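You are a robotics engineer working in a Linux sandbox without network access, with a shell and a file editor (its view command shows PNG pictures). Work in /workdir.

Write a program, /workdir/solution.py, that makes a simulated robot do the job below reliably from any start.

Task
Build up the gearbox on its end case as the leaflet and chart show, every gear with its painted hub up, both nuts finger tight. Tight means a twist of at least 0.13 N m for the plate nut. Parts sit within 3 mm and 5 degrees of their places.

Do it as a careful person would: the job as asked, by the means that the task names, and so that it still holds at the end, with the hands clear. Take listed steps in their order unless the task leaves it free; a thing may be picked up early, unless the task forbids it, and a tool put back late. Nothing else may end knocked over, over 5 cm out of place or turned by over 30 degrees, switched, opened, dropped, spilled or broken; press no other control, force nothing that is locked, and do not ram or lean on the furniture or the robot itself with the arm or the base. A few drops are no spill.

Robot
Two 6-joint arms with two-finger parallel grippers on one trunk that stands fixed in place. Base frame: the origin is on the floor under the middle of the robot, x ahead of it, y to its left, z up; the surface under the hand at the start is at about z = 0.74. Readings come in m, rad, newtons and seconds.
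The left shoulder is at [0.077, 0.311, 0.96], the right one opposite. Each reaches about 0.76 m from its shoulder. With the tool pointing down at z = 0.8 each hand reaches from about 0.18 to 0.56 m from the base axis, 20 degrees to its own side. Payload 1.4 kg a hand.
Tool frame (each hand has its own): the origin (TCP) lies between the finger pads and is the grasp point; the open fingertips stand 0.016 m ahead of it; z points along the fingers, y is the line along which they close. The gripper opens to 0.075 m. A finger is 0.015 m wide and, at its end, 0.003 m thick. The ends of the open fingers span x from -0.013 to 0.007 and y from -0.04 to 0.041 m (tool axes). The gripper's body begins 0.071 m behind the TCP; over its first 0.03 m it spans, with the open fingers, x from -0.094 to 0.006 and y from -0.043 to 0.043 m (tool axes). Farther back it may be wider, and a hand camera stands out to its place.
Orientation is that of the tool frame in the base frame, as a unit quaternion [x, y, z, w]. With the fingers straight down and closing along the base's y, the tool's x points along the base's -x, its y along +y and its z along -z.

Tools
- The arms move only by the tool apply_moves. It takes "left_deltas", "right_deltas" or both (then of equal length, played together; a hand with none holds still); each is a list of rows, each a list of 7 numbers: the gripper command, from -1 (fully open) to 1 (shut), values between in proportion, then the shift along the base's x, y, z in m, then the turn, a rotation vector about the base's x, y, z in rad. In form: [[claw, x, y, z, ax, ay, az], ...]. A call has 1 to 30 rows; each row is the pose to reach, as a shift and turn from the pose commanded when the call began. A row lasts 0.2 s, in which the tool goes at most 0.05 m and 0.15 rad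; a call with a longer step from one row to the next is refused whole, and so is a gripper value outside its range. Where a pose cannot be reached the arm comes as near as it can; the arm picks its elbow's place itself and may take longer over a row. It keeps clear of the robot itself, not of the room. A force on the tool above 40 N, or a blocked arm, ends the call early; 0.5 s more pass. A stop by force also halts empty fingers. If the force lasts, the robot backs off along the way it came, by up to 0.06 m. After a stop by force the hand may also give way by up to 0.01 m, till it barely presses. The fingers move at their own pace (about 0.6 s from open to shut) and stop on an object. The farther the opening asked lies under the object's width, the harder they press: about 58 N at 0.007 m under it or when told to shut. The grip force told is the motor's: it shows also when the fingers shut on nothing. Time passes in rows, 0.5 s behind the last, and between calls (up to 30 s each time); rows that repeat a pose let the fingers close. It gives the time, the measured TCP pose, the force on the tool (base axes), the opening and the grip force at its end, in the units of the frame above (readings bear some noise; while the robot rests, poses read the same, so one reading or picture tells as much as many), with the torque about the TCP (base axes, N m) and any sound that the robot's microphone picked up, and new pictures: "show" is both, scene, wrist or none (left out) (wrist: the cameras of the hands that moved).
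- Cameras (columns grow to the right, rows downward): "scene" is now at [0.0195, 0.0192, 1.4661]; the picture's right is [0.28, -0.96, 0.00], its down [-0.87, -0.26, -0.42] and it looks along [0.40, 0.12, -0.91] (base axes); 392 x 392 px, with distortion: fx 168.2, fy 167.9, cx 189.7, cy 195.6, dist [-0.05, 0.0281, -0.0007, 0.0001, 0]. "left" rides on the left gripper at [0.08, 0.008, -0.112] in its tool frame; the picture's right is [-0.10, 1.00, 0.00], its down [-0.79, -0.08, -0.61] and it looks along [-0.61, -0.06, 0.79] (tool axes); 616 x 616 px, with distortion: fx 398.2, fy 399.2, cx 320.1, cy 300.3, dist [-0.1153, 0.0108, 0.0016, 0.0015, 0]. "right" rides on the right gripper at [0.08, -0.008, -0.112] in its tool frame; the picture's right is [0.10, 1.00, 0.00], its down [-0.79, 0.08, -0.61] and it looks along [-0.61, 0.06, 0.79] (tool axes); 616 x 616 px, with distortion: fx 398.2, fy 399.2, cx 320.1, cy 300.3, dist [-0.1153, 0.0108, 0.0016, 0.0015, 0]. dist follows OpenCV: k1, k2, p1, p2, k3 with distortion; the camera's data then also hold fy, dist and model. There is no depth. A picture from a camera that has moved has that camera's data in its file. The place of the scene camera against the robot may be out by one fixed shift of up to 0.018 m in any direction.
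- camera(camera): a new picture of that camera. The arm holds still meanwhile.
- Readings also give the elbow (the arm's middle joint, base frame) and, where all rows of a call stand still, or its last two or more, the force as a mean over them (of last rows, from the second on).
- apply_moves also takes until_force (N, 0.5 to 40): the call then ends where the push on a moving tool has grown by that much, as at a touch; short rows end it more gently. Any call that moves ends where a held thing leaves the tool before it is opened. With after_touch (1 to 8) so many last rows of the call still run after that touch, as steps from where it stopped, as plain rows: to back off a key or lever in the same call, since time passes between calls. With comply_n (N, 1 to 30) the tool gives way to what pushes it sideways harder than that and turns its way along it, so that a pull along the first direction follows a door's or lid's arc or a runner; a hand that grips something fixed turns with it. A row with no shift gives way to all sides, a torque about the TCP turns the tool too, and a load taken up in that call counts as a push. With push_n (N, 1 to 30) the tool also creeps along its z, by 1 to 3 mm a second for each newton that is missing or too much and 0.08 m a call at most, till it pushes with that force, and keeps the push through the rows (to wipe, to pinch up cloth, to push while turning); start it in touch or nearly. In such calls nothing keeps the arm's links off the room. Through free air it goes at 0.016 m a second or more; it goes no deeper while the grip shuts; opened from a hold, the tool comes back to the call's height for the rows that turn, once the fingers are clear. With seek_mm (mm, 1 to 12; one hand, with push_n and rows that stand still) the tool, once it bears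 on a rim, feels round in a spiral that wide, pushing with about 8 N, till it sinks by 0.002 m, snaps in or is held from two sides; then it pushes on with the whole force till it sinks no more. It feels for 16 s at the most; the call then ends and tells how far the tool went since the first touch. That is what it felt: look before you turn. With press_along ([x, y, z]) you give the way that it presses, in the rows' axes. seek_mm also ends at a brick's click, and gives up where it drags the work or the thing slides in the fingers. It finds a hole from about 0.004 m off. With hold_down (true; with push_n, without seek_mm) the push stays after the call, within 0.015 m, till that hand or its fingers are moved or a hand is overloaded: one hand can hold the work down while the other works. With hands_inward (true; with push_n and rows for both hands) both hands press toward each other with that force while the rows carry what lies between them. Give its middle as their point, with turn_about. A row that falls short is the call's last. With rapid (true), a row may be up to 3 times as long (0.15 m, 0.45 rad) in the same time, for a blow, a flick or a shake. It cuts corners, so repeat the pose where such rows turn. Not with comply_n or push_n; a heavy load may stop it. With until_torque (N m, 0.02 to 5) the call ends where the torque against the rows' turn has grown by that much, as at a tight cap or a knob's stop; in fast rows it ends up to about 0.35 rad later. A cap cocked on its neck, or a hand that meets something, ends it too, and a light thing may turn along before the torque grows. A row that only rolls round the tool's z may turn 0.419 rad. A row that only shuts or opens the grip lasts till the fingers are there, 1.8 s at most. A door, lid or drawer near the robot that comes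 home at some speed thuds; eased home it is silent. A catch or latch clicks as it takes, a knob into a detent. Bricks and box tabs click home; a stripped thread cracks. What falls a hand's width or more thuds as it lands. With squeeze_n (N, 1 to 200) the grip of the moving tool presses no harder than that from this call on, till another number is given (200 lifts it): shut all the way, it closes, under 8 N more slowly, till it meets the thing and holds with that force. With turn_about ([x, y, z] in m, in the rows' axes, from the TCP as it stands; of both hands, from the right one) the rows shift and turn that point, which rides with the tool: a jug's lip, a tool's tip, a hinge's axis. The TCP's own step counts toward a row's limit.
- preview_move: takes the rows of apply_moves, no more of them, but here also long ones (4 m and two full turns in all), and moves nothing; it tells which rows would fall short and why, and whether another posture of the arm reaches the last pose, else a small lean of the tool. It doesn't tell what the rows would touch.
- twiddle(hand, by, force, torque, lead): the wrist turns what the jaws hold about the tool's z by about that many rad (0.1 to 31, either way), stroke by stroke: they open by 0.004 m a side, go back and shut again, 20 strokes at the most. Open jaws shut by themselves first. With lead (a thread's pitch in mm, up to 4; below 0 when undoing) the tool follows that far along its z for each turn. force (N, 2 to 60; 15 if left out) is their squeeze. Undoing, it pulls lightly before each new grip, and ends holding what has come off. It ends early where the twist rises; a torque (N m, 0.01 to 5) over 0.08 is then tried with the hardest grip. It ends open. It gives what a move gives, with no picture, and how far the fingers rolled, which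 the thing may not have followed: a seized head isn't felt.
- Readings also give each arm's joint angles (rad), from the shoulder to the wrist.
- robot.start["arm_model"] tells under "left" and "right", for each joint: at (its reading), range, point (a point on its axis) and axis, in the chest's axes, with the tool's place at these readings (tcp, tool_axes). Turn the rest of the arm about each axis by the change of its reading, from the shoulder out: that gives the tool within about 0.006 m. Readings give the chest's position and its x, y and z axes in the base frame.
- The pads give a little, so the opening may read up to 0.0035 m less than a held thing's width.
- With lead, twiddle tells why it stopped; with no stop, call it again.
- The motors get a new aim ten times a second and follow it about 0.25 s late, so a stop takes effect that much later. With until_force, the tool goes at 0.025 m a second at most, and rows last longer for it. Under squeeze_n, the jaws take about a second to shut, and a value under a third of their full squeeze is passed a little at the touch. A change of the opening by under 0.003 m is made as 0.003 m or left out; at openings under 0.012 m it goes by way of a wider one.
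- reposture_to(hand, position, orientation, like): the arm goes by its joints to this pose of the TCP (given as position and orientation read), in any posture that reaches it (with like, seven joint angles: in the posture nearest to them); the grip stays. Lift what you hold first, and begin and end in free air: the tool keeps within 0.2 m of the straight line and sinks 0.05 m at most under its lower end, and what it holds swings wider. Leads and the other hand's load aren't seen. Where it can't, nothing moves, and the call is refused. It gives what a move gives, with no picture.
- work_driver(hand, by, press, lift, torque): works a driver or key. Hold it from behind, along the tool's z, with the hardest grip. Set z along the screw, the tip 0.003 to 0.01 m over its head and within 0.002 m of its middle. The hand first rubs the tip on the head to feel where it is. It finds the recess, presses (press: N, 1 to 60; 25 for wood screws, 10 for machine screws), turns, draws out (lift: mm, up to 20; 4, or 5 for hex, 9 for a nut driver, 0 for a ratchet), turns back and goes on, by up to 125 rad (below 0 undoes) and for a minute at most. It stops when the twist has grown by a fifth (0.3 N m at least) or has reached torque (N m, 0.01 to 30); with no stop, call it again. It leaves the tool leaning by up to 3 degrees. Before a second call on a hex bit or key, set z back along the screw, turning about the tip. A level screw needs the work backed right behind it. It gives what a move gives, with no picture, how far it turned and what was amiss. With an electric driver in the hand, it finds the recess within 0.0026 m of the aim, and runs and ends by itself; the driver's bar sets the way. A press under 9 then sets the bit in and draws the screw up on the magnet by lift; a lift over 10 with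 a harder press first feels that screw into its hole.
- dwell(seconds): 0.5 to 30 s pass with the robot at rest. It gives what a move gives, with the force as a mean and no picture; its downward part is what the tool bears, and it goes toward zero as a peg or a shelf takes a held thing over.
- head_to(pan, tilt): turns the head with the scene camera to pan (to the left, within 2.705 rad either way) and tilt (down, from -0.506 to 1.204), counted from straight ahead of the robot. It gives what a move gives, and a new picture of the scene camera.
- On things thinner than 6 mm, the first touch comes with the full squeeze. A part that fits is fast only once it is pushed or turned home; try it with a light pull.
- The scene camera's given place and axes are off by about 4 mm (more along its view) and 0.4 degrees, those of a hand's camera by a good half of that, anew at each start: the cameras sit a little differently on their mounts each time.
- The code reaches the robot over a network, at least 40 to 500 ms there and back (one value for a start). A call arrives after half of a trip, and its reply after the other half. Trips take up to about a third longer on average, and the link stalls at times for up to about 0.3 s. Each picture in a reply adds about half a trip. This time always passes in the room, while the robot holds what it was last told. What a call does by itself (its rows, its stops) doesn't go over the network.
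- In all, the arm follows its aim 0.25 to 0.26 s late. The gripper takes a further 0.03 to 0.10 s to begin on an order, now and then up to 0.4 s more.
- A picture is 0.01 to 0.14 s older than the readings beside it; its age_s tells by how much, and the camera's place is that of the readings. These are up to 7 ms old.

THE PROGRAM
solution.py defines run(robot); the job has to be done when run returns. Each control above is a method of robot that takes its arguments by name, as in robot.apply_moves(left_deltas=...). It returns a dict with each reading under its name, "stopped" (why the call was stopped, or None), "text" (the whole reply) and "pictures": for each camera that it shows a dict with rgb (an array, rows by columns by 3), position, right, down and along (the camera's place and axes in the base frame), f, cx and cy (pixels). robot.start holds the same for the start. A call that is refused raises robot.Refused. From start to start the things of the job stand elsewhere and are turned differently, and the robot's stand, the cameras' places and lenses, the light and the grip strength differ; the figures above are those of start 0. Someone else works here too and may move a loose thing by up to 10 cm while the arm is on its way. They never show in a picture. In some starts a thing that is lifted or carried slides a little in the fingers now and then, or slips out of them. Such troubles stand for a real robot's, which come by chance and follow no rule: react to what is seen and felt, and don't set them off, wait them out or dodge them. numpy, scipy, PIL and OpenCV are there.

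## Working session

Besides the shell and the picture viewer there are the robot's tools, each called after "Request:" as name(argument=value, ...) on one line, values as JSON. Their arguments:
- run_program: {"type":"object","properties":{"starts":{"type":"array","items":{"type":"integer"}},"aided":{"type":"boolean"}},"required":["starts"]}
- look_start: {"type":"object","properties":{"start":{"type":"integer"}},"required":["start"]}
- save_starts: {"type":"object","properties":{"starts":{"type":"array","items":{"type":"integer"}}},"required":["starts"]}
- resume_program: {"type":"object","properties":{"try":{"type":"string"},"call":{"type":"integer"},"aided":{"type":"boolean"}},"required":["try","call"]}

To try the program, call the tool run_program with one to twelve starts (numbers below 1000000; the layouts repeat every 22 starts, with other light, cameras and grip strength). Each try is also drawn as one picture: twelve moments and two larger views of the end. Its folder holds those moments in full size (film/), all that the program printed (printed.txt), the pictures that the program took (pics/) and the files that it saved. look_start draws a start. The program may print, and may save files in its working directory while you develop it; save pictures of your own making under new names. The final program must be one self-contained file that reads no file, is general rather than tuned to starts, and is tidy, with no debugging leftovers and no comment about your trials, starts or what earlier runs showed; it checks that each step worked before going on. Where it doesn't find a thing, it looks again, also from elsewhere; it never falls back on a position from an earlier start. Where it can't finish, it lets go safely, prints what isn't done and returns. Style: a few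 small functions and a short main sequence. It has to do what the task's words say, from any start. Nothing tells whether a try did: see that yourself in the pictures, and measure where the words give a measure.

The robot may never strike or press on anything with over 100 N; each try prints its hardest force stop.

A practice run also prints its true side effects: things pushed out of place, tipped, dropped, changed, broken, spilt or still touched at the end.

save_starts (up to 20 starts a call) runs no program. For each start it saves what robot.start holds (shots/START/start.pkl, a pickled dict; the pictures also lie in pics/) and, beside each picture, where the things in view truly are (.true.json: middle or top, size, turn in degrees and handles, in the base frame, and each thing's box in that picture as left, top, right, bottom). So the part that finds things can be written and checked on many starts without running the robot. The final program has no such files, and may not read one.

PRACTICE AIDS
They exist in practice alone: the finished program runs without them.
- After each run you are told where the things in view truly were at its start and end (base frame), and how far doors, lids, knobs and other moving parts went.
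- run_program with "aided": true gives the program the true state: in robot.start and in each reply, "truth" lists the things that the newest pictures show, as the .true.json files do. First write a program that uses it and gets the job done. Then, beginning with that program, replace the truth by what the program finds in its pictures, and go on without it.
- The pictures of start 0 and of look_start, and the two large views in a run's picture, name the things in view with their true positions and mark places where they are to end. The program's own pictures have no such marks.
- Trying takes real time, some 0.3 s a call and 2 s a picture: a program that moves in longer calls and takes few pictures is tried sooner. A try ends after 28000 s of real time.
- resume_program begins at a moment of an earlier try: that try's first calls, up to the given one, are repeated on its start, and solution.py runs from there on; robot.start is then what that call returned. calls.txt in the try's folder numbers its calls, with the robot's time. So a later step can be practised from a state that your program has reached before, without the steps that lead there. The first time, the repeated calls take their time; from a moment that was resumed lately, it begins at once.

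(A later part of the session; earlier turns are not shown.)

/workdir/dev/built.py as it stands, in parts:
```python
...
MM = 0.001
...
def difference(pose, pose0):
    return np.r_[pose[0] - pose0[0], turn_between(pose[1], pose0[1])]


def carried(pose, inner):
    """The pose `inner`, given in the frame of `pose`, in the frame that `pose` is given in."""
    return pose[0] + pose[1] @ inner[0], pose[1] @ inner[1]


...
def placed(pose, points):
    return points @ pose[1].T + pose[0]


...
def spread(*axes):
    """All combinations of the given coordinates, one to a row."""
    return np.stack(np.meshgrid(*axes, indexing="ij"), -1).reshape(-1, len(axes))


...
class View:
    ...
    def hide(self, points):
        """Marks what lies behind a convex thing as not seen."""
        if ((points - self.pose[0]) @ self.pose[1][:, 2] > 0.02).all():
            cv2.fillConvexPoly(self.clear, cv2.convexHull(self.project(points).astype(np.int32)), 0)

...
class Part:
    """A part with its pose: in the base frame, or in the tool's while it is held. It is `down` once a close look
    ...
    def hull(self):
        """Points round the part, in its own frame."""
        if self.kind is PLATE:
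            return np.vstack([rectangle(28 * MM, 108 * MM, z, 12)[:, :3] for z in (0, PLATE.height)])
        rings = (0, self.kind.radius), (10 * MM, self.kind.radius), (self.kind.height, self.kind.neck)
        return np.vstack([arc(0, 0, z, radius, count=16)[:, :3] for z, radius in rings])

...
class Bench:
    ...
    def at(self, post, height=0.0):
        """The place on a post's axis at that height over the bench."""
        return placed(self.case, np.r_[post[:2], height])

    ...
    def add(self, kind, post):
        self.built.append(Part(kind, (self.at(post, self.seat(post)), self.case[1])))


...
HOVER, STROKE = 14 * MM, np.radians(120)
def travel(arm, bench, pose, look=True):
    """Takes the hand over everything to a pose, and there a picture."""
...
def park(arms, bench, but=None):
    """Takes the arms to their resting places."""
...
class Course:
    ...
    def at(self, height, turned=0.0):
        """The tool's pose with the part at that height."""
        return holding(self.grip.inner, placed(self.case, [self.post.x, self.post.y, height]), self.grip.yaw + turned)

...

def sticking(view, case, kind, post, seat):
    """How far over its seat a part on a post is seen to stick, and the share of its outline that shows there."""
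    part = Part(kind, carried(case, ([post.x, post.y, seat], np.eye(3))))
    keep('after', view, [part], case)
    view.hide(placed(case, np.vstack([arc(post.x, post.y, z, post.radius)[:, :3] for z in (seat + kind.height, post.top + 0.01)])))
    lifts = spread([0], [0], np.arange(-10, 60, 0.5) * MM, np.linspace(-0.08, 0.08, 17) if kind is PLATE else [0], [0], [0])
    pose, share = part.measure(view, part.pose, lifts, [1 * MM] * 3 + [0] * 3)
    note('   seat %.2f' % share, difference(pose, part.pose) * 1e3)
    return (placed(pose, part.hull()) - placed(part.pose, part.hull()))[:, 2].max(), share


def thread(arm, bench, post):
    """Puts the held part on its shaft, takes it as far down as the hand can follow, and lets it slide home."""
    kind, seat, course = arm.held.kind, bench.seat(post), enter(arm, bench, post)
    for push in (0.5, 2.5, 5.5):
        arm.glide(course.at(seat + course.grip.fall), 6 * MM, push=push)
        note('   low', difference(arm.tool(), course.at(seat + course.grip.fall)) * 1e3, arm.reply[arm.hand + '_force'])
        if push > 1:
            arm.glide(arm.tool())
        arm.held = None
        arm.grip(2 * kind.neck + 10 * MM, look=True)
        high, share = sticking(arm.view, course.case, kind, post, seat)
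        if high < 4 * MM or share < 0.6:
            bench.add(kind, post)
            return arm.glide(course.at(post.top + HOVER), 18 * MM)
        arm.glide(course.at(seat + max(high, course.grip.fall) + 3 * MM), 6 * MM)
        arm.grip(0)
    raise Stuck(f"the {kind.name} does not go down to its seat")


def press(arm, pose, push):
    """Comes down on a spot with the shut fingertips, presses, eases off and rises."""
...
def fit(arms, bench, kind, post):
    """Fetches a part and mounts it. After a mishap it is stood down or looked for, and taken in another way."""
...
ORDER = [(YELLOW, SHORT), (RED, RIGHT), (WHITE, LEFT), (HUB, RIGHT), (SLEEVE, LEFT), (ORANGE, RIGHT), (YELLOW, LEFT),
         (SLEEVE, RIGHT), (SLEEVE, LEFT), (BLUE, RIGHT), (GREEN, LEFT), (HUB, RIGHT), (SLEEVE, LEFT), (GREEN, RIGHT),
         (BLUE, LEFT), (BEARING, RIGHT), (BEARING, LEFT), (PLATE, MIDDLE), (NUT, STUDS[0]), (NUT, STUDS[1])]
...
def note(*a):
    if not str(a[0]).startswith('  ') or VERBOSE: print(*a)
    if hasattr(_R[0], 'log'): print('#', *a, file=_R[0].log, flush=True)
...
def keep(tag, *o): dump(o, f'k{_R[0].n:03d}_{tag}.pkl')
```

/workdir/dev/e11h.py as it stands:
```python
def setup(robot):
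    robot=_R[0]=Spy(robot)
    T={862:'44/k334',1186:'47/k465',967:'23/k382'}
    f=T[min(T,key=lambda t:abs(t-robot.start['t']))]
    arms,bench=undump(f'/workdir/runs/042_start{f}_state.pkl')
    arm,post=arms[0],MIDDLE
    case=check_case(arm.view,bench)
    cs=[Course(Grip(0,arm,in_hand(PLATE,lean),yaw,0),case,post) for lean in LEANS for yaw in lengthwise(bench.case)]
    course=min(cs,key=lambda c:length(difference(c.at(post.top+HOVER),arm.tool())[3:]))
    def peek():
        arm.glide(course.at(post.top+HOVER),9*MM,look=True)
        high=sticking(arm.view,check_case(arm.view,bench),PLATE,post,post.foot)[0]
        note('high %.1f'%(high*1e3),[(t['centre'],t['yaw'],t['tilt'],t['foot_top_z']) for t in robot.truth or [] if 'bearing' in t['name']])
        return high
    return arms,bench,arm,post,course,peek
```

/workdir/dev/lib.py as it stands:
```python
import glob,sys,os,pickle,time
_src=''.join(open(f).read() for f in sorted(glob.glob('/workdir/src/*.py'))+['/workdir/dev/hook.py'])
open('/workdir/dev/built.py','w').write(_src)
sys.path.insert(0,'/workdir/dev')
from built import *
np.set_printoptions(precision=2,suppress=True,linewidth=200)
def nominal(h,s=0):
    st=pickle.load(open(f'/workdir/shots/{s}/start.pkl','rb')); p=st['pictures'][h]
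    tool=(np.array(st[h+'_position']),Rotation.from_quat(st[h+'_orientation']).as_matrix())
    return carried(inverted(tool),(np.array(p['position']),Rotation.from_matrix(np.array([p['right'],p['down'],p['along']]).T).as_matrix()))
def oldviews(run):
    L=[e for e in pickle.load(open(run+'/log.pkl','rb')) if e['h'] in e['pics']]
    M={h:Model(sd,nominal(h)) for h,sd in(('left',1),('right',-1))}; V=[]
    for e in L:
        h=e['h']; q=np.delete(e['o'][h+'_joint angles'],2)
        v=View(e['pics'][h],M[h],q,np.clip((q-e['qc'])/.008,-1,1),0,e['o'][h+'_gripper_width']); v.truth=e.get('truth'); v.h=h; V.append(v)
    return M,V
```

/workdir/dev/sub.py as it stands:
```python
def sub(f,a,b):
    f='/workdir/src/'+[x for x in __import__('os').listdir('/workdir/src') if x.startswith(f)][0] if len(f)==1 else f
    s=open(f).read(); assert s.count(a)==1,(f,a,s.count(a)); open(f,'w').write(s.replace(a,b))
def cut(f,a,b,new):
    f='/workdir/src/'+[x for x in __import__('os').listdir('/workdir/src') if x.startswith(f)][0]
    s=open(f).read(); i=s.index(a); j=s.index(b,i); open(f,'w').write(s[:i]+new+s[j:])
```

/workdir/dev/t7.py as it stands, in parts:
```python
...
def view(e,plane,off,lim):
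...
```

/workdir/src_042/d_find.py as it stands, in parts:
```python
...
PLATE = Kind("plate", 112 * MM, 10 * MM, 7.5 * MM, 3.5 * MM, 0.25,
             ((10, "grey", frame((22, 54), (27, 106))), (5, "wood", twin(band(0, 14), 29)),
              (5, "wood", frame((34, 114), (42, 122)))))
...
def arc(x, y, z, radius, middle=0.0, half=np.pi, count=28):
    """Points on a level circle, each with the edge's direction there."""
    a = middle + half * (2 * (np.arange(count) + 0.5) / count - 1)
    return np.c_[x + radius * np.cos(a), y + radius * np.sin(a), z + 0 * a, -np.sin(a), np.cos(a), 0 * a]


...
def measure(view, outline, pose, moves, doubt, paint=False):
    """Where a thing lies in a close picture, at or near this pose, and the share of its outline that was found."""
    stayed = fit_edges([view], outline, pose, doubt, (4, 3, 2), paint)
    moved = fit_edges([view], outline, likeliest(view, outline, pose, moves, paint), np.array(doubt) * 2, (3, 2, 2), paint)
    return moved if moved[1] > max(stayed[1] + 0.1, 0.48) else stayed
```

Request:
resume_program(try="042_start44", call=334, aided=true)

```text
start 44: the program ran to its end; ended at 885 s after 15 calls; force stops 0; side effects: none; picture: runs/044_start44/film.png
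truly, at the start (base frame, m): eighteen tooth gear middle [0.594, 0.49, 0.75], turned -88.0 degrees; forty tooth gear middle [0.47, 0.716, 0.75], turned -24.0 degrees; twenty-three tooth gear middle [0.406, 0.601, 0.75], turned -47.0 degrees; spacer sleeve middle [0.394, -0.055, 0.745], turned -145.0 degrees; synchro hub middle [0.575, -0.233, 0.745], turned -58.0 degrees; twenty-three tooth gear middle [0.26, 0.323, 0.75], turned 103.0 degrees; thirty-five tooth gear middle [0.306, 0.508, 0.75], turned 41.0 degrees; spacer sleeve middle [0.267, -0.258, 0.745], turned 68.0 degrees; spacer sleeve middle [0.394, -0.133, 0.745], turned 134.0 degrees; twenty-seven tooth gear middle [0.291, 0.631, 0.75], turned 57.0 degrees; thirty-one tooth gear middle [0.414, 0.49, 0.75], turned 100.0 degrees; spacer sleeve middle [0.258, 0.039, 0.745], turned 49.0 degrees; synchro hub middle [0.26, -0.166, 0.745], turned -34.0 degrees; thirty-one tooth gear middle [0.566, 0.388, 0.75], turned 22.0 degrees; twenty-seven tooth gear middle [0.436, 0.395, 0.75], turned 158.0 degrees; sealed bearing middle [0.361, -0.214, 0.746], turned -64.0 degrees
truly, at the end (base frame, m): eighteen tooth gear middle [0.4, 0.239, 0.78], turned 174.0 degrees; forty tooth gear middle [0.4, 0.181, 0.78], turned -47.0 degrees; twenty-three tooth gear middle [0.365, 0.259, 0.78], turned -88.0 degrees; synchro hub middle [0.4, 0.181, 0.855], turned -11.0 degrees; twenty-three tooth gear middle [0.4, 0.239, 0.81], turned 169.0 degrees; thirty-five tooth gear middle [0.4, 0.181, 0.81], turned 14.0 degrees; twenty-seven tooth gear middle [0.4, 0.239, 0.84], turned -22.0 degrees; thirty-one tooth gear middle [0.4, 0.181, 0.84], turned 75.0 degrees; thirty-one tooth gear middle [0.4, 0.239, 0.87], turned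 2.0 degrees; twenty-seven tooth gear middle [0.4, 0.181, 0.87], turned 125.0 degrees; sealed bearing middle [0.4, 0.181, 0.886], turned -47.0 degrees; sealed bearing middle [0.4, 0.239, 0.886], turned -40.0 degrees; bearing plate middle [0.4, 0.21, 0.889], turned 90.0 degrees; plate nut middle [0.391, 0.014, 0.747], turned -134.0 degrees; plate nut middle [0.626, -0.07, 0.747], turned -79.0 degrees; leaflet middle [0.759, 0.422, 0.873], turned -94.0 degrees
high 6.1 [([0.4, 0.181, 0.887], -47.0, 4, [0.879, 0.895]), ([0.4, 0.239, 0.886], -40.0, 0, [0.88, 0.892]), ([0.4, 0.21, 0.892], 90.0, 1, [0.885, 0.899])]
high 3.6 [([0.4, 0.181, 0.886], -47.0, 0, [0.88, 0.892]), ([0.4, 0.239, 0.886], -40.0, 0, [0.88, 0.892]), ([0.4, 0.21, 0.89], 90.0, 1, [0.882, 0.897])]
high 0.5 [([0.4, 0.181, 0.886], -47.0, 0, [0.88, 0.892]), ([0.4, 0.239, 0.886], -40.0, 0, [0.88, 0.892]), ([0.4, 0.21, 0.889], 90.0, 4, [0.881, 0.896])]
```

```bash
cd /workdir; grep '^#' runs/044_start44/log.txt | cut -c1-110; sed -n 1,75p src/g_bench.py; sed -n 286,345p src/d_find.py
```

```text
#    case 0.47 [-0.1  0.4  0.3  0.1 -0.3 -0.2]
#    case 0.44 [ 0.   0.6  0.9  0.8 -0.6 -0.5]
#    seat 0.70 [ -0.3   0.3   4.  -20.   -0.    0. ]
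# high 6.1 [([0.4, 0.181, 0.887], -47.0, 4, [0.879, 0.895]), ([0.4, 0.239, 0.886], -40.0, 0, [0.88, 0.892]), (
#    press [-0.6 -0.   5.6 -5.   1.  -2.3] [-0.7, -0.5, 8.7]
#    press [-0.8 -0.4  3.6 -5.   3.7  1.2] [-1.3, 0.9, 12.3]
#    press [-1.3 -0.5  2.1 -3.3  6.2 -0.1] [-1.6, -0.5, 21.7]
#    press [-0.6 -0.3  3.1 -5.2  2.6  1.3] [-3.9, 1.5, 14.7]
#    case 0.50 [ 0.7  0.8  1.2  0.4 -1.2 -0.3]
#    seat 0.65 [  0.3  -0.1   1.5 -20.   -0.    0. ]
# high 3.6 [([0.4, 0.181, 0.886], -47.0, 0, [0.88, 0.892]), ([0.4, 0.239, 0.886], -40.0, 0, [0.88, 0.892]), ([
#    press [-1.5  0.4  3.5 -1.   8.9  1.5] [0.4, -0.7, 7.2]
#    press [-1.8 -0.8  3.4 -2.7  6.8 -1.6] [-0.2, 0.9, 17.7]
#    press [-5.   0.  -4.2  1.7 31.7 -1.8] [-0.8, 0.4, 27.3]
#    press [-2.1 -0.   2.3 -5.4 -2.6  0.2] [0.0, -0.7, 11.6]
#    case 0.42 [-0.3 -0.3  1.   1.1  2.6 -0.7]
#    seat 0.38 [-0.9 -0.2  0.5 -0.  -0.   0. ]
# high 0.5 [([0.4, 0.181, 0.886], -47.0, 0, [0.88, 0.892]), ([0.4, 0.239, 0.886], -40.0, 0, [0.88, 0.892]), ([
# ---------------------------------------------------------------- what lies where

STOCK = {PLATE: 1, WHITE: 1, YELLOW: 2, GREEN: 2, BLUE: 2, ORANGE: 1, RED: 1, BEARING: 2, HUB: 2, SLEEVE: 4, NUT: 2}
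AREA = (0.12, -0.55), (0.9, 0.9)
REACH = cv2.convexHull(np.float32(np.vstack([arc(SHOULDER[0], y, 0, 0.76)[:, :2] for y in (SHOULDER[1], -SHOULDER[1])])))[:, 0]
# The robot's own trunk and the feet of its arms, with room to spare, as cylinders: x, y, radius, top over the bench.
TRUNK = [(0.13, y, 0.05, 0.14) for y in np.linspace(-0.41, 0.41, 28)] + [(0.06, y, 0.09, 0.27) for y in (0.3, -0.3)]
# Looks over the bench: x, y, z of the tool, heading and lean in degrees. The last one is the arm's resting place.
LOOKS = {"left": [(0.42, 0.54, 1.0, 15, 20), (0.36, 0.50, 0.98, 60, 5), (0.40, 0.40, 0.98, -45, 20), (0.44, 0.30, 1.0, 0, 22),
                  (0.44, 0.12, 1.0, -25, 20), (0.36, 0.24, 0.98, -90, 8), (0.25, 0.20, 1.0, -5, 0), RESTS[1]],
         "right": [(0.43, -0.34, 1.0, -5, 20), (0.34, -0.28, 0.98, -55, 5), (0.40, -0.22, 0.98, 55, 20), (0.45, -0.12, 1.0, 0, 22),
                   (0.42, 0.02, 1.0, 25, 20), (0.35, -0.08, 0.98, 100, 8), (0.25, -0.06, 1.0, 10, 0), RESTS[-1]]}


def look_pose(x, y, z, heading, lean):
    return np.array([x, y, z]), facing(np.radians(heading), np.radians(lean))


@dataclass(eq=False)
class Part:
    """A part with its pose: in the base frame, or in the tool's while it is held. It is `down` once a close look
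    has shown how it fell over."""
    kind: Kind
    pose: tuple
    down: bool = False

    def sort(self):
        """Its kind, whichever way up it is."""
        return self.kind.proper or self.kind

    def cylinders(self):
        x, y, z = self.pose[0] - UP * BENCH
        if self.kind is PLATE:
            spots = placed(self.pose, spread([-18 * MM, 0, 18 * MM], np.linspace(-98, 98, 15) * MM, [0]))
            return [(x, y, 12 * MM, z + PLATE.height) for x, y, _ in spots]
        return [(x, y, self.kind.radius, z + 10 * MM), (x, y, min(self.kind.neck, 15 * MM), z + self.kind.height)]

    def squared(self, yaw):
        """The nearest heading at which the jaws meet its flats, if it has any."""
        step = {PLATE: np.pi, LYING_NUT: np.pi, NUT: np.pi / 3}.get(self.kind)
        return yaw + (bearing_of(self.pose[1][:, 0]) - yaw + step / 2) % step - step / 2 if step else yaw

    def hull(self):
        """Points round the part, in its own frame."""
        if self.kind is PLATE:
            return np.vstack([rectangle(28 * MM, 108 * MM, z, 12)[:, :3] for z in (0, PLATE.height)])
        rings = (0, self.kind.radius), (10 * MM, self.kind.radius), (self.kind.height, self.kind.neck)
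        return np.vstack([arc(0, 0, z, radius, count=16)[:, :3] for z, radius in rings])

    def measure(self, view, pose, moves, doubt):
        return measure(view, lambda eye: part_outline(self.kind, eye), pose, moves, doubt, self.kind in PAINTED)

    def balls(self, tool):
        points = placed(carried(tool, self.pose), self.hull())
        return np.c_[points, np.zeros(len(points))]


class Bench:
    """The map of the bench, the case, the loose parts and whatever else stands in the way."""

    def __init__(self, views):
        self.grains = calibrate(views)
        plan = Plan(views, *AREA, 3 * MM)
        self.outline = cv2.intersectConvexConvex(plan.bench(), REACH)[1][:, 0]
        score, position, yaw = plan.within(self.outline).find(CASE, 1, np.radians(np.arange(-14, 15, 2)))[0]
        if score < 0.25:
            raise Trouble("the end case is not in sight")
        self.case = fit_edges(views, case_outline, standing(position, yaw), [0.01, 0.01, 0, 0, 0, 0.05], (8, 5, 3, 2))[0]
        self.parts, self.built, self.duds, self.walls = [], [], [], []
        for view in views:
            self.hide_case(view)
        self.search(views, 0.2)
        self.walls = self.find_walls(plan)

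    def at(self, post, height=0.0):
    return np.vstack(edges + ([] if covered > SHORT.top else [arc(SHORT.x, SHORT.y, SHORT.top, 7.85 * MM)]))


def hexagon():
    """The corners of the nut's top, and the edges between them."""
    corners = arc(0, 0, NUT.height, NUT.neck / np.cos(np.pi / 6), np.pi / 6, count=6)[:, :3]
    return corners, [segment(a, b, 5) for a, b in zip(corners, np.roll(corners, -1, 0))]


def fallen_nut_outline(eye):
    """The nut's edges that it does not itself hide from an eye on any side; its flange has a rounded rim."""
    (corners, sides), rim = hexagon(), arc(0, 0, 1.2 * MM, 10.3 * MM, count=40)
    out = unit(np.cross(rim[:, 3:], eye - rim[:, :3]))
    rim[:, :3] += 1.25 * MM * out * np.sign((out * rim[:, :3])[:, :2].sum(1, keepdims=True))
    bores = [arc(0, 0, z * MM, radius * MM, count=18) for z, radius in ((13, 5), (0, 5.9))]
    edges = np.vstack(sides + [segment(c * [1, 1, 0.25], c, 5) for c in corners] + bores + [rim])
    sight = edges[:, None, :3] / MM + unit(eye - edges[:, :3])[:, None] * np.arange(1, 24)[:, None]
    core = abs(sight @ arc(0, 0, 0, 1, count=6)[:3, :3].T).max(2) < 8.2
    solid = (sight[..., 2] > 0.3) & (sight[..., 2] < np.where(core, 12.7, 2.2)) & (length(sight[..., :2]) < 10.5)
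    return edges[~solid.any(1)]


def part_outline(kind, eye):
    """A part's edges in its own frame: the origin under its middle, z up."""
    near = bearing_of(eye)

    def ring(z, radius, side=0, half=np.pi, y=0):
        return arc(0, y * MM, z * MM, radius * MM, near + side * np.pi, half, int(9 * half))

    if kind.proper is NUT:
        edges = fallen_nut_outline(placed(inverted(kind.lie), eye))
        return np.c_[placed(kind.lie, edges[:, :3]), edges[:, 3:] @ kind.lie[1].T]
    if kind.proper:
        return np.vstack([ring(20, 10.7, 0, 1.5), ring(19.4, 10.3, 1, 1.5)])
    if kind is PLATE:
        holes = [ring(10, radius, y=y) for y, radius in ((29, 21.35), (-29, 21.35), (92, 5.15), (-92, 5.15))]
        return np.vstack([block_outline(28 * MM, 108 * MM, kind.height, eye)] + holes)
    if kind is NUT:
        corners, sides = hexagon()
        sides += [segment(c * [1, 1, 0.3], c * [1, 1, 0.85], 5) for c in corners if np.cos(bearing_of(c) - near) > -0.45]
        return np.vstack(sides + [ring(13, 5), ring(0, 11, 0, 1)] + [ring(1.3, 11.55, side, 0.9) for side in (0.45, -0.45)])
    steep = eye[2] - kind.height > 0.1 * length(eye)
    if kind is SLEEVE:
        wall, edges = (1, 9, 13.9), [ring(10, 13.1, 1, 1.2), ring(0.1, 13.8, 0, 1.3), ring(10, 11.2, 0, 0.7)]
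        edges += [ring(0.8, 10.2, 1, 0.7)] if eye[2] > 0.55 * length(eye) else []
    elif kind is HUB:
        wall, edges = (0, 10, 28), [ring(10, 28, 1, 1.5), ring(0, 27.8, 0, 1), ring(10, 11.2), ring(10, 20), ring(10, 27.9, 0, 1.5)]
    elif kind is BEARING:
        wall, edges = (1, 11, 21), [ring(12, 20, 1, 1.1), ring(0.65, 21, 0, 1.2), ring(12, 13.25), ring(12, 17.9), ring(11, 10.2, 1, 1.2)]
    else:
        bore = [ring(20, 10.5, 0, 1.2), ring(19.2, 10.25, 1, 1.5)] if kind is WHITE else [ring(20, 12.1)]
        wall, edges = (12.5, 19.5, 15.2), [ring(20, 15.1, 1, 1.4), ring(11.4, 15.2, 0, 1.3)] + bore
    return np.vstack(edges[:None if steep else 2] + [flanks(0, 0, *np.array(wall) * MM, eye, 6)])


def likeliest(view, outline, pose, moves, paint):
    """The one of these shifts and turns of a thing that puts its outline on the most edges."""
    edges = outline(placed(inverted(pose), view.pose[0]))
    points, ways = edges[:, :3] @ pose[1].T, edges[:, 3:] @ pose[1].T
    along = unit(view.project(pose[0] + points + ways * 1e-4) - view.project(pose[0] + points))
```

```bash
cd /workdir && sed -n 264,285p src/d_find.py && cd dev && python - <<'E'
from sub import *
cut('i','def sticking','def thread','''def sticking(view, case, kind, post, seat):
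    """How far over its seat a part on a post is seen to stick, and the share of its outline that shows there."""
    part = Part(kind, carried(case, ([post.x, post.y, seat], np.eye(3))))
    keep('after', view, [part], case)
    view.hide(placed(case, np.vstack([arc(post.x, post.y, z, post.radius)[:, :3] for z in (seat + kind.height, post.top + 0.01)])))
    lifts = spread([0], [0], np.arange(-10, 60, 0.5) * MM, [0], [0], [0])
    if kind is PLATE:
        lifts = spread([0], [0], np.arange(-3, 22, 0.5) * MM, np.linspace(-0.08, 0.08, 17), np.linspace(-0.08, 0.08, 9), [0])
    pose, share = part.measure(view, part.pose, lifts, [1 * MM] * 3 + [0] * 3)
    note('   seat %.2f' % share, difference(pose, part.pose) * 1e3)
    return (placed(pose, part.hull()) - placed(part.pose, part.hull()))[:, 2].max(), share


''')
E
cd .. && cat > dev/e11.py <<'E'
def run(robot):
    try:
        arms,bench,arm,post,course,peek=setup(robot)
        peek()
        if robot.start['t']<900:
            bench.add(PLATE,post)
            for kind,p in ORDER[18:]:
                fit(arms,bench,kind,p)
            park(arms,bench,but=arm)
            travel(arm,bench,course.at(post.top+HOVER),look=False)
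            peek()
            return
        for push in (6,10,14,14,14,18):
            press(arm,course.at(post.foot+4*MM),push)
            if peek()<1.5*MM: break
    except Exception: note(traceback.format_exc())
E
dev/mk.sh dev/e11h.py dev/e11.py
```

```text
def post(*sizes):
    return Post(*np.array(sizes) * MM)


SHORT, LEFT, RIGHT = post(-35.5, 49.5, 9.9, 30, 54), post(0, 29, 9.9, 30, 157), post(0, -29, 9.9, 30, 157)
PILLARS = [post(0, y, 11, 20, 143) for y in (92, -92)]
STUDS = [post(0, y, 4.9, 153, 163) for y in (92, -92)]
MIDDLE = post(0, 0, 0, 143, 163)


def case_outline(eye, covered=0.0, capped=False):
    """The case's edges; the long shafts are hidden up to the height `covered`, the pillars' tops if it is capped."""
    edges, cap = [block_outline(78 * MM, 128 * MM, 8 * MM, eye)], np.eye(6)[2] * MIDDLE.foot
    for x, y, radius, foot, top in (LEFT, RIGHT):
        edges += [arc(x, y, top, 7.85 * MM), flanks(x, y, np.clip(covered, 70 * MM, top - 4 * MM), top - 3 * MM, radius, eye, 12)]
    edges += [arc(x, y, top, 4 * MM, count=14) for x, y, _, _, top in STUDS]
    if capped:
        edges += [part_outline(PLATE, eye - cap[:3]) + cap]
    else:
        edges += [arc(x, y, top, 10 * MM, bearing_of(eye[:2] - (x, y)), 2.2) for x, y, _, _, top in PILLARS]
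```

Request:
resume_program(try="042_start44", call=334, aided=true)

```text
start 44: the program ran to its end; ended at 1458 s after 258 calls; force stops 0; side effects: none; picture: runs/045_start44/film.png
truly, at the start (base frame, m): eighteen tooth gear middle [0.594, 0.49, 0.75], turned -88.0 degrees; forty tooth gear middle [0.47, 0.716, 0.75], turned -24.0 degrees; twenty-three tooth gear middle [0.406, 0.601, 0.75], turned -47.0 degrees; spacer sleeve middle [0.394, -0.055, 0.745], turned -145.0 degrees; synchro hub middle [0.575, -0.233, 0.745], turned -58.0 degrees; twenty-three tooth gear middle [0.26, 0.323, 0.75], turned 103.0 degrees; thirty-five tooth gear middle [0.306, 0.508, 0.75], turned 41.0 degrees; spacer sleeve middle [0.267, -0.258, 0.745], turned 68.0 degrees; spacer sleeve middle [0.394, -0.133, 0.745], turned 134.0 degrees; twenty-seven tooth gear middle [0.291, 0.631, 0.75], turned 57.0 degrees; thirty-one tooth gear middle [0.414, 0.49, 0.75], turned 100.0 degrees; spacer sleeve middle [0.258, 0.039, 0.745], turned 49.0 degrees; synchro hub middle [0.26, -0.166, 0.745], turned -34.0 degrees; thirty-one tooth gear middle [0.566, 0.388, 0.75], turned 22.0 degrees; twenty-seven tooth gear middle [0.436, 0.395, 0.75], turned 158.0 degrees; sealed bearing middle [0.361, -0.214, 0.746], turned -64.0 degrees
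truly, at the end (base frame, m): eighteen tooth gear middle [0.4, 0.239, 0.78], turned 174.0 degrees; forty tooth gear middle [0.4, 0.181, 0.78], turned -47.0 degrees; twenty-three tooth gear middle [0.365, 0.259, 0.78], turned -88.0 degrees; synchro hub middle [0.4, 0.181, 0.855], turned -11.0 degrees; twenty-three tooth gear middle [0.4, 0.239, 0.81], turned 169.0 degrees; thirty-five tooth gear middle [0.4, 0.181, 0.81], turned 14.0 degrees; twenty-seven tooth gear middle [0.4, 0.239, 0.84], turned -22.0 degrees; thirty-one tooth gear middle [0.4, 0.181, 0.84], turned 75.0 degrees; thirty-one tooth gear middle [0.4, 0.239, 0.87], turned 2.0 degrees; twenty-seven tooth gear middle [0.4, 0.181, 0.87], turned 125.0 degrees; sealed bearing middle [0.4, 0.181, 0.886], turned -47.0 degrees; sealed bearing middle [0.4, 0.239, 0.886], turned -40.0 degrees; bearing plate middle [0.399, 0.21, 0.888], turned 90.0 degrees; plate nut middle [0.4, 0.302, 0.899], turned -39.0 degrees; plate nut middle [0.4, 0.118, 0.899], turned 32.0 degrees; leaflet middle [0.759, 0.422, 0.873], turned -94.0 degrees
high 6.7 [([0.4, 0.181, 0.887], -47.0, 4, [0.879, 0.895]), ([0.4, 0.239, 0.886], -40.0, 0, [0.88, 0.892]), ([0.4, 0.21, 0.892], 90.0, 1, [0.885, 0.899])]
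high 0.0 [([0.4, 0.181, 0.886], -47.0, 0, [0.88, 0.892]), ([0.4, 0.239, 0.886], -40.0, 0, [0.88, 0.892]), ([0.399, 0.21, 0.888], 90.0, 0, [0.883, 0.893])]
```

Request:
resume_program(try="042_start47", call=465, aided=true)

```text
start 47: the program ran to its end; ended at 1220 s after 22 calls; force stops 0; side effects: none; picture: runs/046_start47/film.png
truly, at the start (base frame, m): eighteen tooth gear middle [0.677, 0.279, 0.75], turned -100.0 degrees; forty tooth gear middle [0.609, 0.517, 0.75], turned 58.0 degrees; twenty-three tooth gear middle [0.499, 0.561, 0.75], turned -61.0 degrees; spacer sleeve middle [0.496, -0.074, 0.745], turned 110.0 degrees; synchro hub middle [0.531, -0.258, 0.745], turned -105.0 degrees; twenty-three tooth gear middle [0.434, 0.281, 0.75], turned -118.0 degrees; thirty-five tooth gear middle [0.401, 0.377, 0.75], turned 33.0 degrees; spacer sleeve middle [0.356, -0.102, 0.745], turned 82.0 degrees; spacer sleeve middle [0.358, 0.043, 0.745], turned 150.0 degrees; twenty-seven tooth gear middle [0.384, 0.479, 0.75], turned 57.0 degrees; thirty-one tooth gear middle [0.558, 0.402, 0.75], turned 116.0 degrees; spacer sleeve middle [0.355, -0.383, 0.745], turned 8.0 degrees; synchro hub middle [0.529, -0.37, 0.745], turned -134.0 degrees; thirty-one tooth gear middle [0.692, 0.157, 0.75], turned -165.0 degrees; twenty-seven tooth gear middle [0.569, 0.303, 0.75], turned 174.0 degrees; sealed bearing middle [0.381, -0.226, 0.746], turned -178.0 degrees
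truly, at the end (base frame, m): eighteen tooth gear middle [0.5, 0.139, 0.78], turned -117.0 degrees; forty tooth gear middle [0.5, 0.081, 0.78], turned 38.0 degrees; twenty-three tooth gear middle [0.5, 0.138, 0.81], turned -101.0 degrees; synchro hub middle [0.5, 0.081, 0.795], turned -87.0 degrees; twenty-three tooth gear middle [0.465, 0.159, 0.78], turned -127.0 degrees; thirty-five tooth gear middle [0.5, 0.081, 0.81], turned 23.0 degrees; spacer sleeve middle [0.5, 0.139, 0.795], turned 123.0 degrees; twenty-seven tooth gear middle [0.5, 0.081, 0.87], turned 1.0 degrees; thirty-one tooth gear middle [0.5, 0.081, 0.84], turned 92.0 degrees; synchro hub middle [0.5, 0.081, 0.855], turned -90.0 degrees; thirty-one tooth gear middle [0.5, 0.138, 0.87], turned -171.0 degrees; twenty-seven tooth gear middle [0.5, 0.138, 0.84], turned 146.0 degrees; sealed bearing middle [0.5, 0.081, 0.886], turned -148.0 degrees; sealed bearing middle [0.5, 0.139, 0.886], turned 137.0 degrees; bearing plate middle [0.5, 0.11, 0.89], turned 90.0 degrees; plate nut middle [0.608, -0.245, 0.747], turned 114.0 degrees
high 5.4 [([0.5, 0.081, 0.886], -148.0, 0, [0.88, 0.892])]
high 3.2 [([0.5, 0.081, 0.886], -148.0, 0, [0.88, 0.892])]
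high 4.1 [([0.5, 0.081, 0.886], -148.0, 0, [0.88, 0.892])]
high 0.0 [([0.5, 0.081, 0.886], -148.0, 0, [0.88, 0.892])]
```

Request:
resume_program(try="042_start23", call=382, aided=true)

```text
start 23: the program ran to its end; ended at 989 s after 15 calls; force stops 0; side effects: none; picture: runs/047_start23/film.png
truly, at the start (base frame, m): forty tooth gear middle [0.624, 0.552, 0.75], turned -16.0 degrees; twenty-three tooth gear middle [0.475, 0.555, 0.75], turned 100.0 degrees; spacer sleeve middle [0.714, -0.192, 0.745], turned 141.0 degrees; synchro hub middle [0.494, -0.241, 0.745], turned 75.0 degrees; twenty-three tooth gear middle [0.369, 0.268, 0.75], turned 17.0 degrees; thirty-five tooth gear middle [0.373, 0.4, 0.75], turned 39.0 degrees; spacer sleeve middle [0.376, -0.207, 0.745], turned -38.0 degrees; spacer sleeve middle [0.569, -0.254, 0.745], turned -171.0 degrees; twenty-seven tooth gear middle [0.387, 0.526, 0.75], turned -144.0 degrees; thirty-one tooth gear middle [0.479, 0.413, 0.75], turned 104.0 degrees; spacer sleeve middle [0.594, -0.148, 0.745], turned 4.0 degrees; synchro hub middle [0.424, -0.426, 0.745], turned 41.0 degrees; thirty-one tooth gear middle [0.592, 0.335, 0.75], turned 85.0 degrees; twenty-seven tooth gear middle [0.5, 0.327, 0.75], turned 175.0 degrees; sealed bearing middle [0.358, -0.088, 0.746], turned 63.0 degrees; sealed bearing middle [0.565, -0.431, 0.746], turned -31.0 degrees
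truly, at the end (base frame, m): eighteen tooth gear middle [0.5, 0.139, 0.78], turned -132.0 degrees; forty tooth gear middle [0.5, 0.081, 0.78], turned -33.0 degrees; twenty-three tooth gear middle [0.464, 0.159, 0.78], turned 48.0 degrees; synchro hub middle [0.5, 0.081, 0.795], turned 126.0 degrees; twenty-three tooth gear middle [0.5, 0.139, 0.81], turned 25.0 degrees; thirty-five tooth gear middle [0.5, 0.081, 0.81], turned 32.0 degrees; spacer sleeve middle [0.5, 0.139, 0.795], turned 7.0 degrees; twenty-seven tooth gear middle [0.5, 0.081, 0.87], turned 161.0 degrees; thirty-one tooth gear middle [0.5, 0.081, 0.84], turned 92.0 degrees; synchro hub middle [0.5, 0.081, 0.855], turned 109.0 degrees; thirty-one tooth gear middle [0.5, 0.139, 0.87], turned 68.0 degrees; twenty-seven tooth gear middle [0.5, 0.139, 0.84], turned 136.0 degrees; sealed bearing middle [0.5, 0.08, 0.886], turned 89.0 degrees; sealed bearing middle [0.5, 0.139, 0.886], turned 69.0 degrees; bearing plate middle [0.5, 0.11, 0.888], turned 90.0 degrees; plate nut middle [0.433, -0.163, 0.747], turned -16.0 degrees
high 4.9 [([0.5, 0.081, 0.887], 89.0, 4, [0.88, 0.894])]
high 3.2 [([0.5, 0.08, 0.886], 89.0, 0, [0.88, 0.892])]
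high 0.7 [([0.5, 0.08, 0.886], 89.0, 0, [0.88, 0.892])]
```

```bash
cd /workdir; grep '^#' runs/046_start47/log.txt | cut -c1-100;  grep '^#' runs/047_start23/log.txt | grep -v press | cut -c1-100; grep -c . runs/045_start44/log.txt; grep 'stroke\|tight\|pull\|Try' runs/045_start44/log.txt | cut -c1-40 | tr '\n' ' ' | sed 's/#    stroke//g; s/\[[^#]*\?\]//g' | cut -c1-1500; python dev/ov.py 2 230 2 runs/046_start47/k0{08,15,22}_after.pkl runs/044_start44/k015_after.pkl
```

```text
#    case 0.33 [-0.2  0.9  0.7 -0.8 -0.5 -0.2]
#    case 0.29 [-0.4 -0.3  0.1  0.   0.1 -0. ]
#    seat 0.52 [-0.8 -0.2  3.2 20.   0.  -0. ]
# high 5.4 [([0.5, 0.081, 0.886], -148.0, 0, [0.88, 0.892])]
#    press [-1.4  0.8  4.9 -1.6  4.5  0.1] [0.7, -0.6, 7.1]
#    press [-1.5  0.3  3.5 -0.4  5.1 -0.8] [-0.1, 0.0, 8.3]
#    press [-1.8  0.4  1.8  2.9  5.4 -0.8] [-1.3, -0.1, 12.1]
#    press [-1.8  1.3  2.2  5.2  4.8  1. ] [-2.3, 0.6, 9.8]
#    case 0.49 [-0.4 -1.2  1.3  1.1 -1.2 -2. ]
#    seat 0.62 [ 0.1  0.5  1.5 10.  20.   0. ]
# high 3.2 [([0.5, 0.081, 0.886], -148.0, 0, [0.88, 0.892])]
#    press [-0.5 -0.2  3.5 -1.1 -2.1 -1. ] [0.2, 0.3, 3.6]
#    press [ 0.4  1.5  2.2  1.  -2.3  2.9] [0.0, 0.0, 7.6]
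#    press [-0.2  0.4  0.8 -0.7  1.7 -0.1] [-1.5, 1.6, 11.5]
#    press [ 0.5  0.5  2.3 -0.6 -2.6  0.3] [0.4, 0.0, 9.8]
#    case 0.31 [-1.1  0.7  1.   1.6  1.  -0.7]
#    seat 0.64 [ 0.3  0.6  1.4 20.  20.   0. ]
# high 4.1 [([0.5, 0.081, 0.886], -148.0, 0, [0.88, 0.892])]
#    press [-1.5  0.2  3.2  1.3  1.5  2.8] [-0.6, 0.0, 5.2]
#    press [-0.9  1.3  1.9 -0.2  3.1  3.5] [0.6, 0.6, 8.7]
#    press [-2.3  0.8 -0.4  4.4  9.  -5.6] [-0.3, -0.7, 17.9]
#    press [-0.5  2.3  2.5  3.2  3.6  1.2] [-5.1, 1.4, 6.2]
#    case 0.44 [-1.2  0.3  0.8  1.7  2.  -0.7]
#    seat 0.52 [ 1.5  0.1  0.   0.   0.  -0. ]
# high 0.0 [([0.5, 0.081, 0.886], -148.0, 0, [0.88, 0.892])]
#    case 0.34 [-0.8  0.7  0.4  0.7  1.  -0.3]
#    case 0.32 [-0.3  0.7  0.8 -1.  -0.5  0.7]
#    seat 0.75 [  0.2   0.2   2.8 -20.   -0.   -0. ]
# high 4.9 [([0.5, 0.081, 0.887], 89.0, 4, [0.88, 0.894])]
#    case 0.35 [ 0.1  0.9 -0.1  1.1  0.4  0.2]
#    seat 0.66 [ -0.6  -0.7   1.6 -10.  -20.    0. ]
# high 3.2 [([0.5, 0.08, 0.886], 89.0, 0, [0.88, 0.892])]
#    case 0.47 [-0.3  0.7 -0.3  0.6  1.6  0.3]
#    seat 0.51 [-0.6 -0.6  0.7 -0.  -0.   0. ]
# high 0.7 [([0.5, 0.08, 0.886], 89.0, 0, [0.88, 0.892])]
404
#    pull 0.7  161.5 width 16.0 [ 0.3 -0.7   161.0 width 16.0 [ 0.7  0.7   160.5 width 16.0 [ 0.6  0.9   160.0 width 16.0 [ 0.5 -0.9   159.5 width 16.0 [ 0.7  0.8   159.0 width 16.0 [-0.1 -0.6   158.5 width 16.0 [-0.  -1.3   158.0 width 16.0 [ 0.8 -0.1   157.5 width 16.0 [ 0.6 -0.    157.0 width 16.0 [ 0.1 -0.6   156.5 width 16.0 [-0.  -0.7   156.0 width 16.0 [ 1.2  0.2   155.5 width 16.0 [ 0.3 -0.6   155.0 width 16.0 [ 0.3 -0.1   154.5 width 16.0 [-0.1 -0.2   154.0 width 16.0 [ 0.3 -0.2   153.5 width 16.0 [ 0.4 -0.    153.0 width 16.8 [ 0.  -0.2  #    tight width 18.0   #    pull 1.1  161.5 width 18.2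 [  1.   -1.  161.0 width 18.0 [ 0.3 -0.9   160.5 width 16.0 [  0.4  -1.  160.0 width 16.0 [  1.5  -0.  159.5 width 16.0 [  1.1  -1.  159.0 width 16.0 [  2.   -1.  158.5 width 16.0 [ 1.6 -1.1   158.0 width 16.0 [ 0.8 -1.4   157.5 width 16.0 [  0.4  -0.  157.0 width 16.0 [  1.   -1.  156.5 width 16.0 [  0.4  -1.  156.0 width 16.0 [ 0.9 -1.1   155.5 width 16.0 [  0.8  -1.  155.0 width 16.0 [  0.7  -0.  154.5 width 16.0 [ 0.8 -0.9   154.0 width 16.0 [  0.6  -1.  153.5 width 16.0 [  0.4  -1.  153.0 width 16.0 [  0.3  -1. #    tight width 17.0  
```

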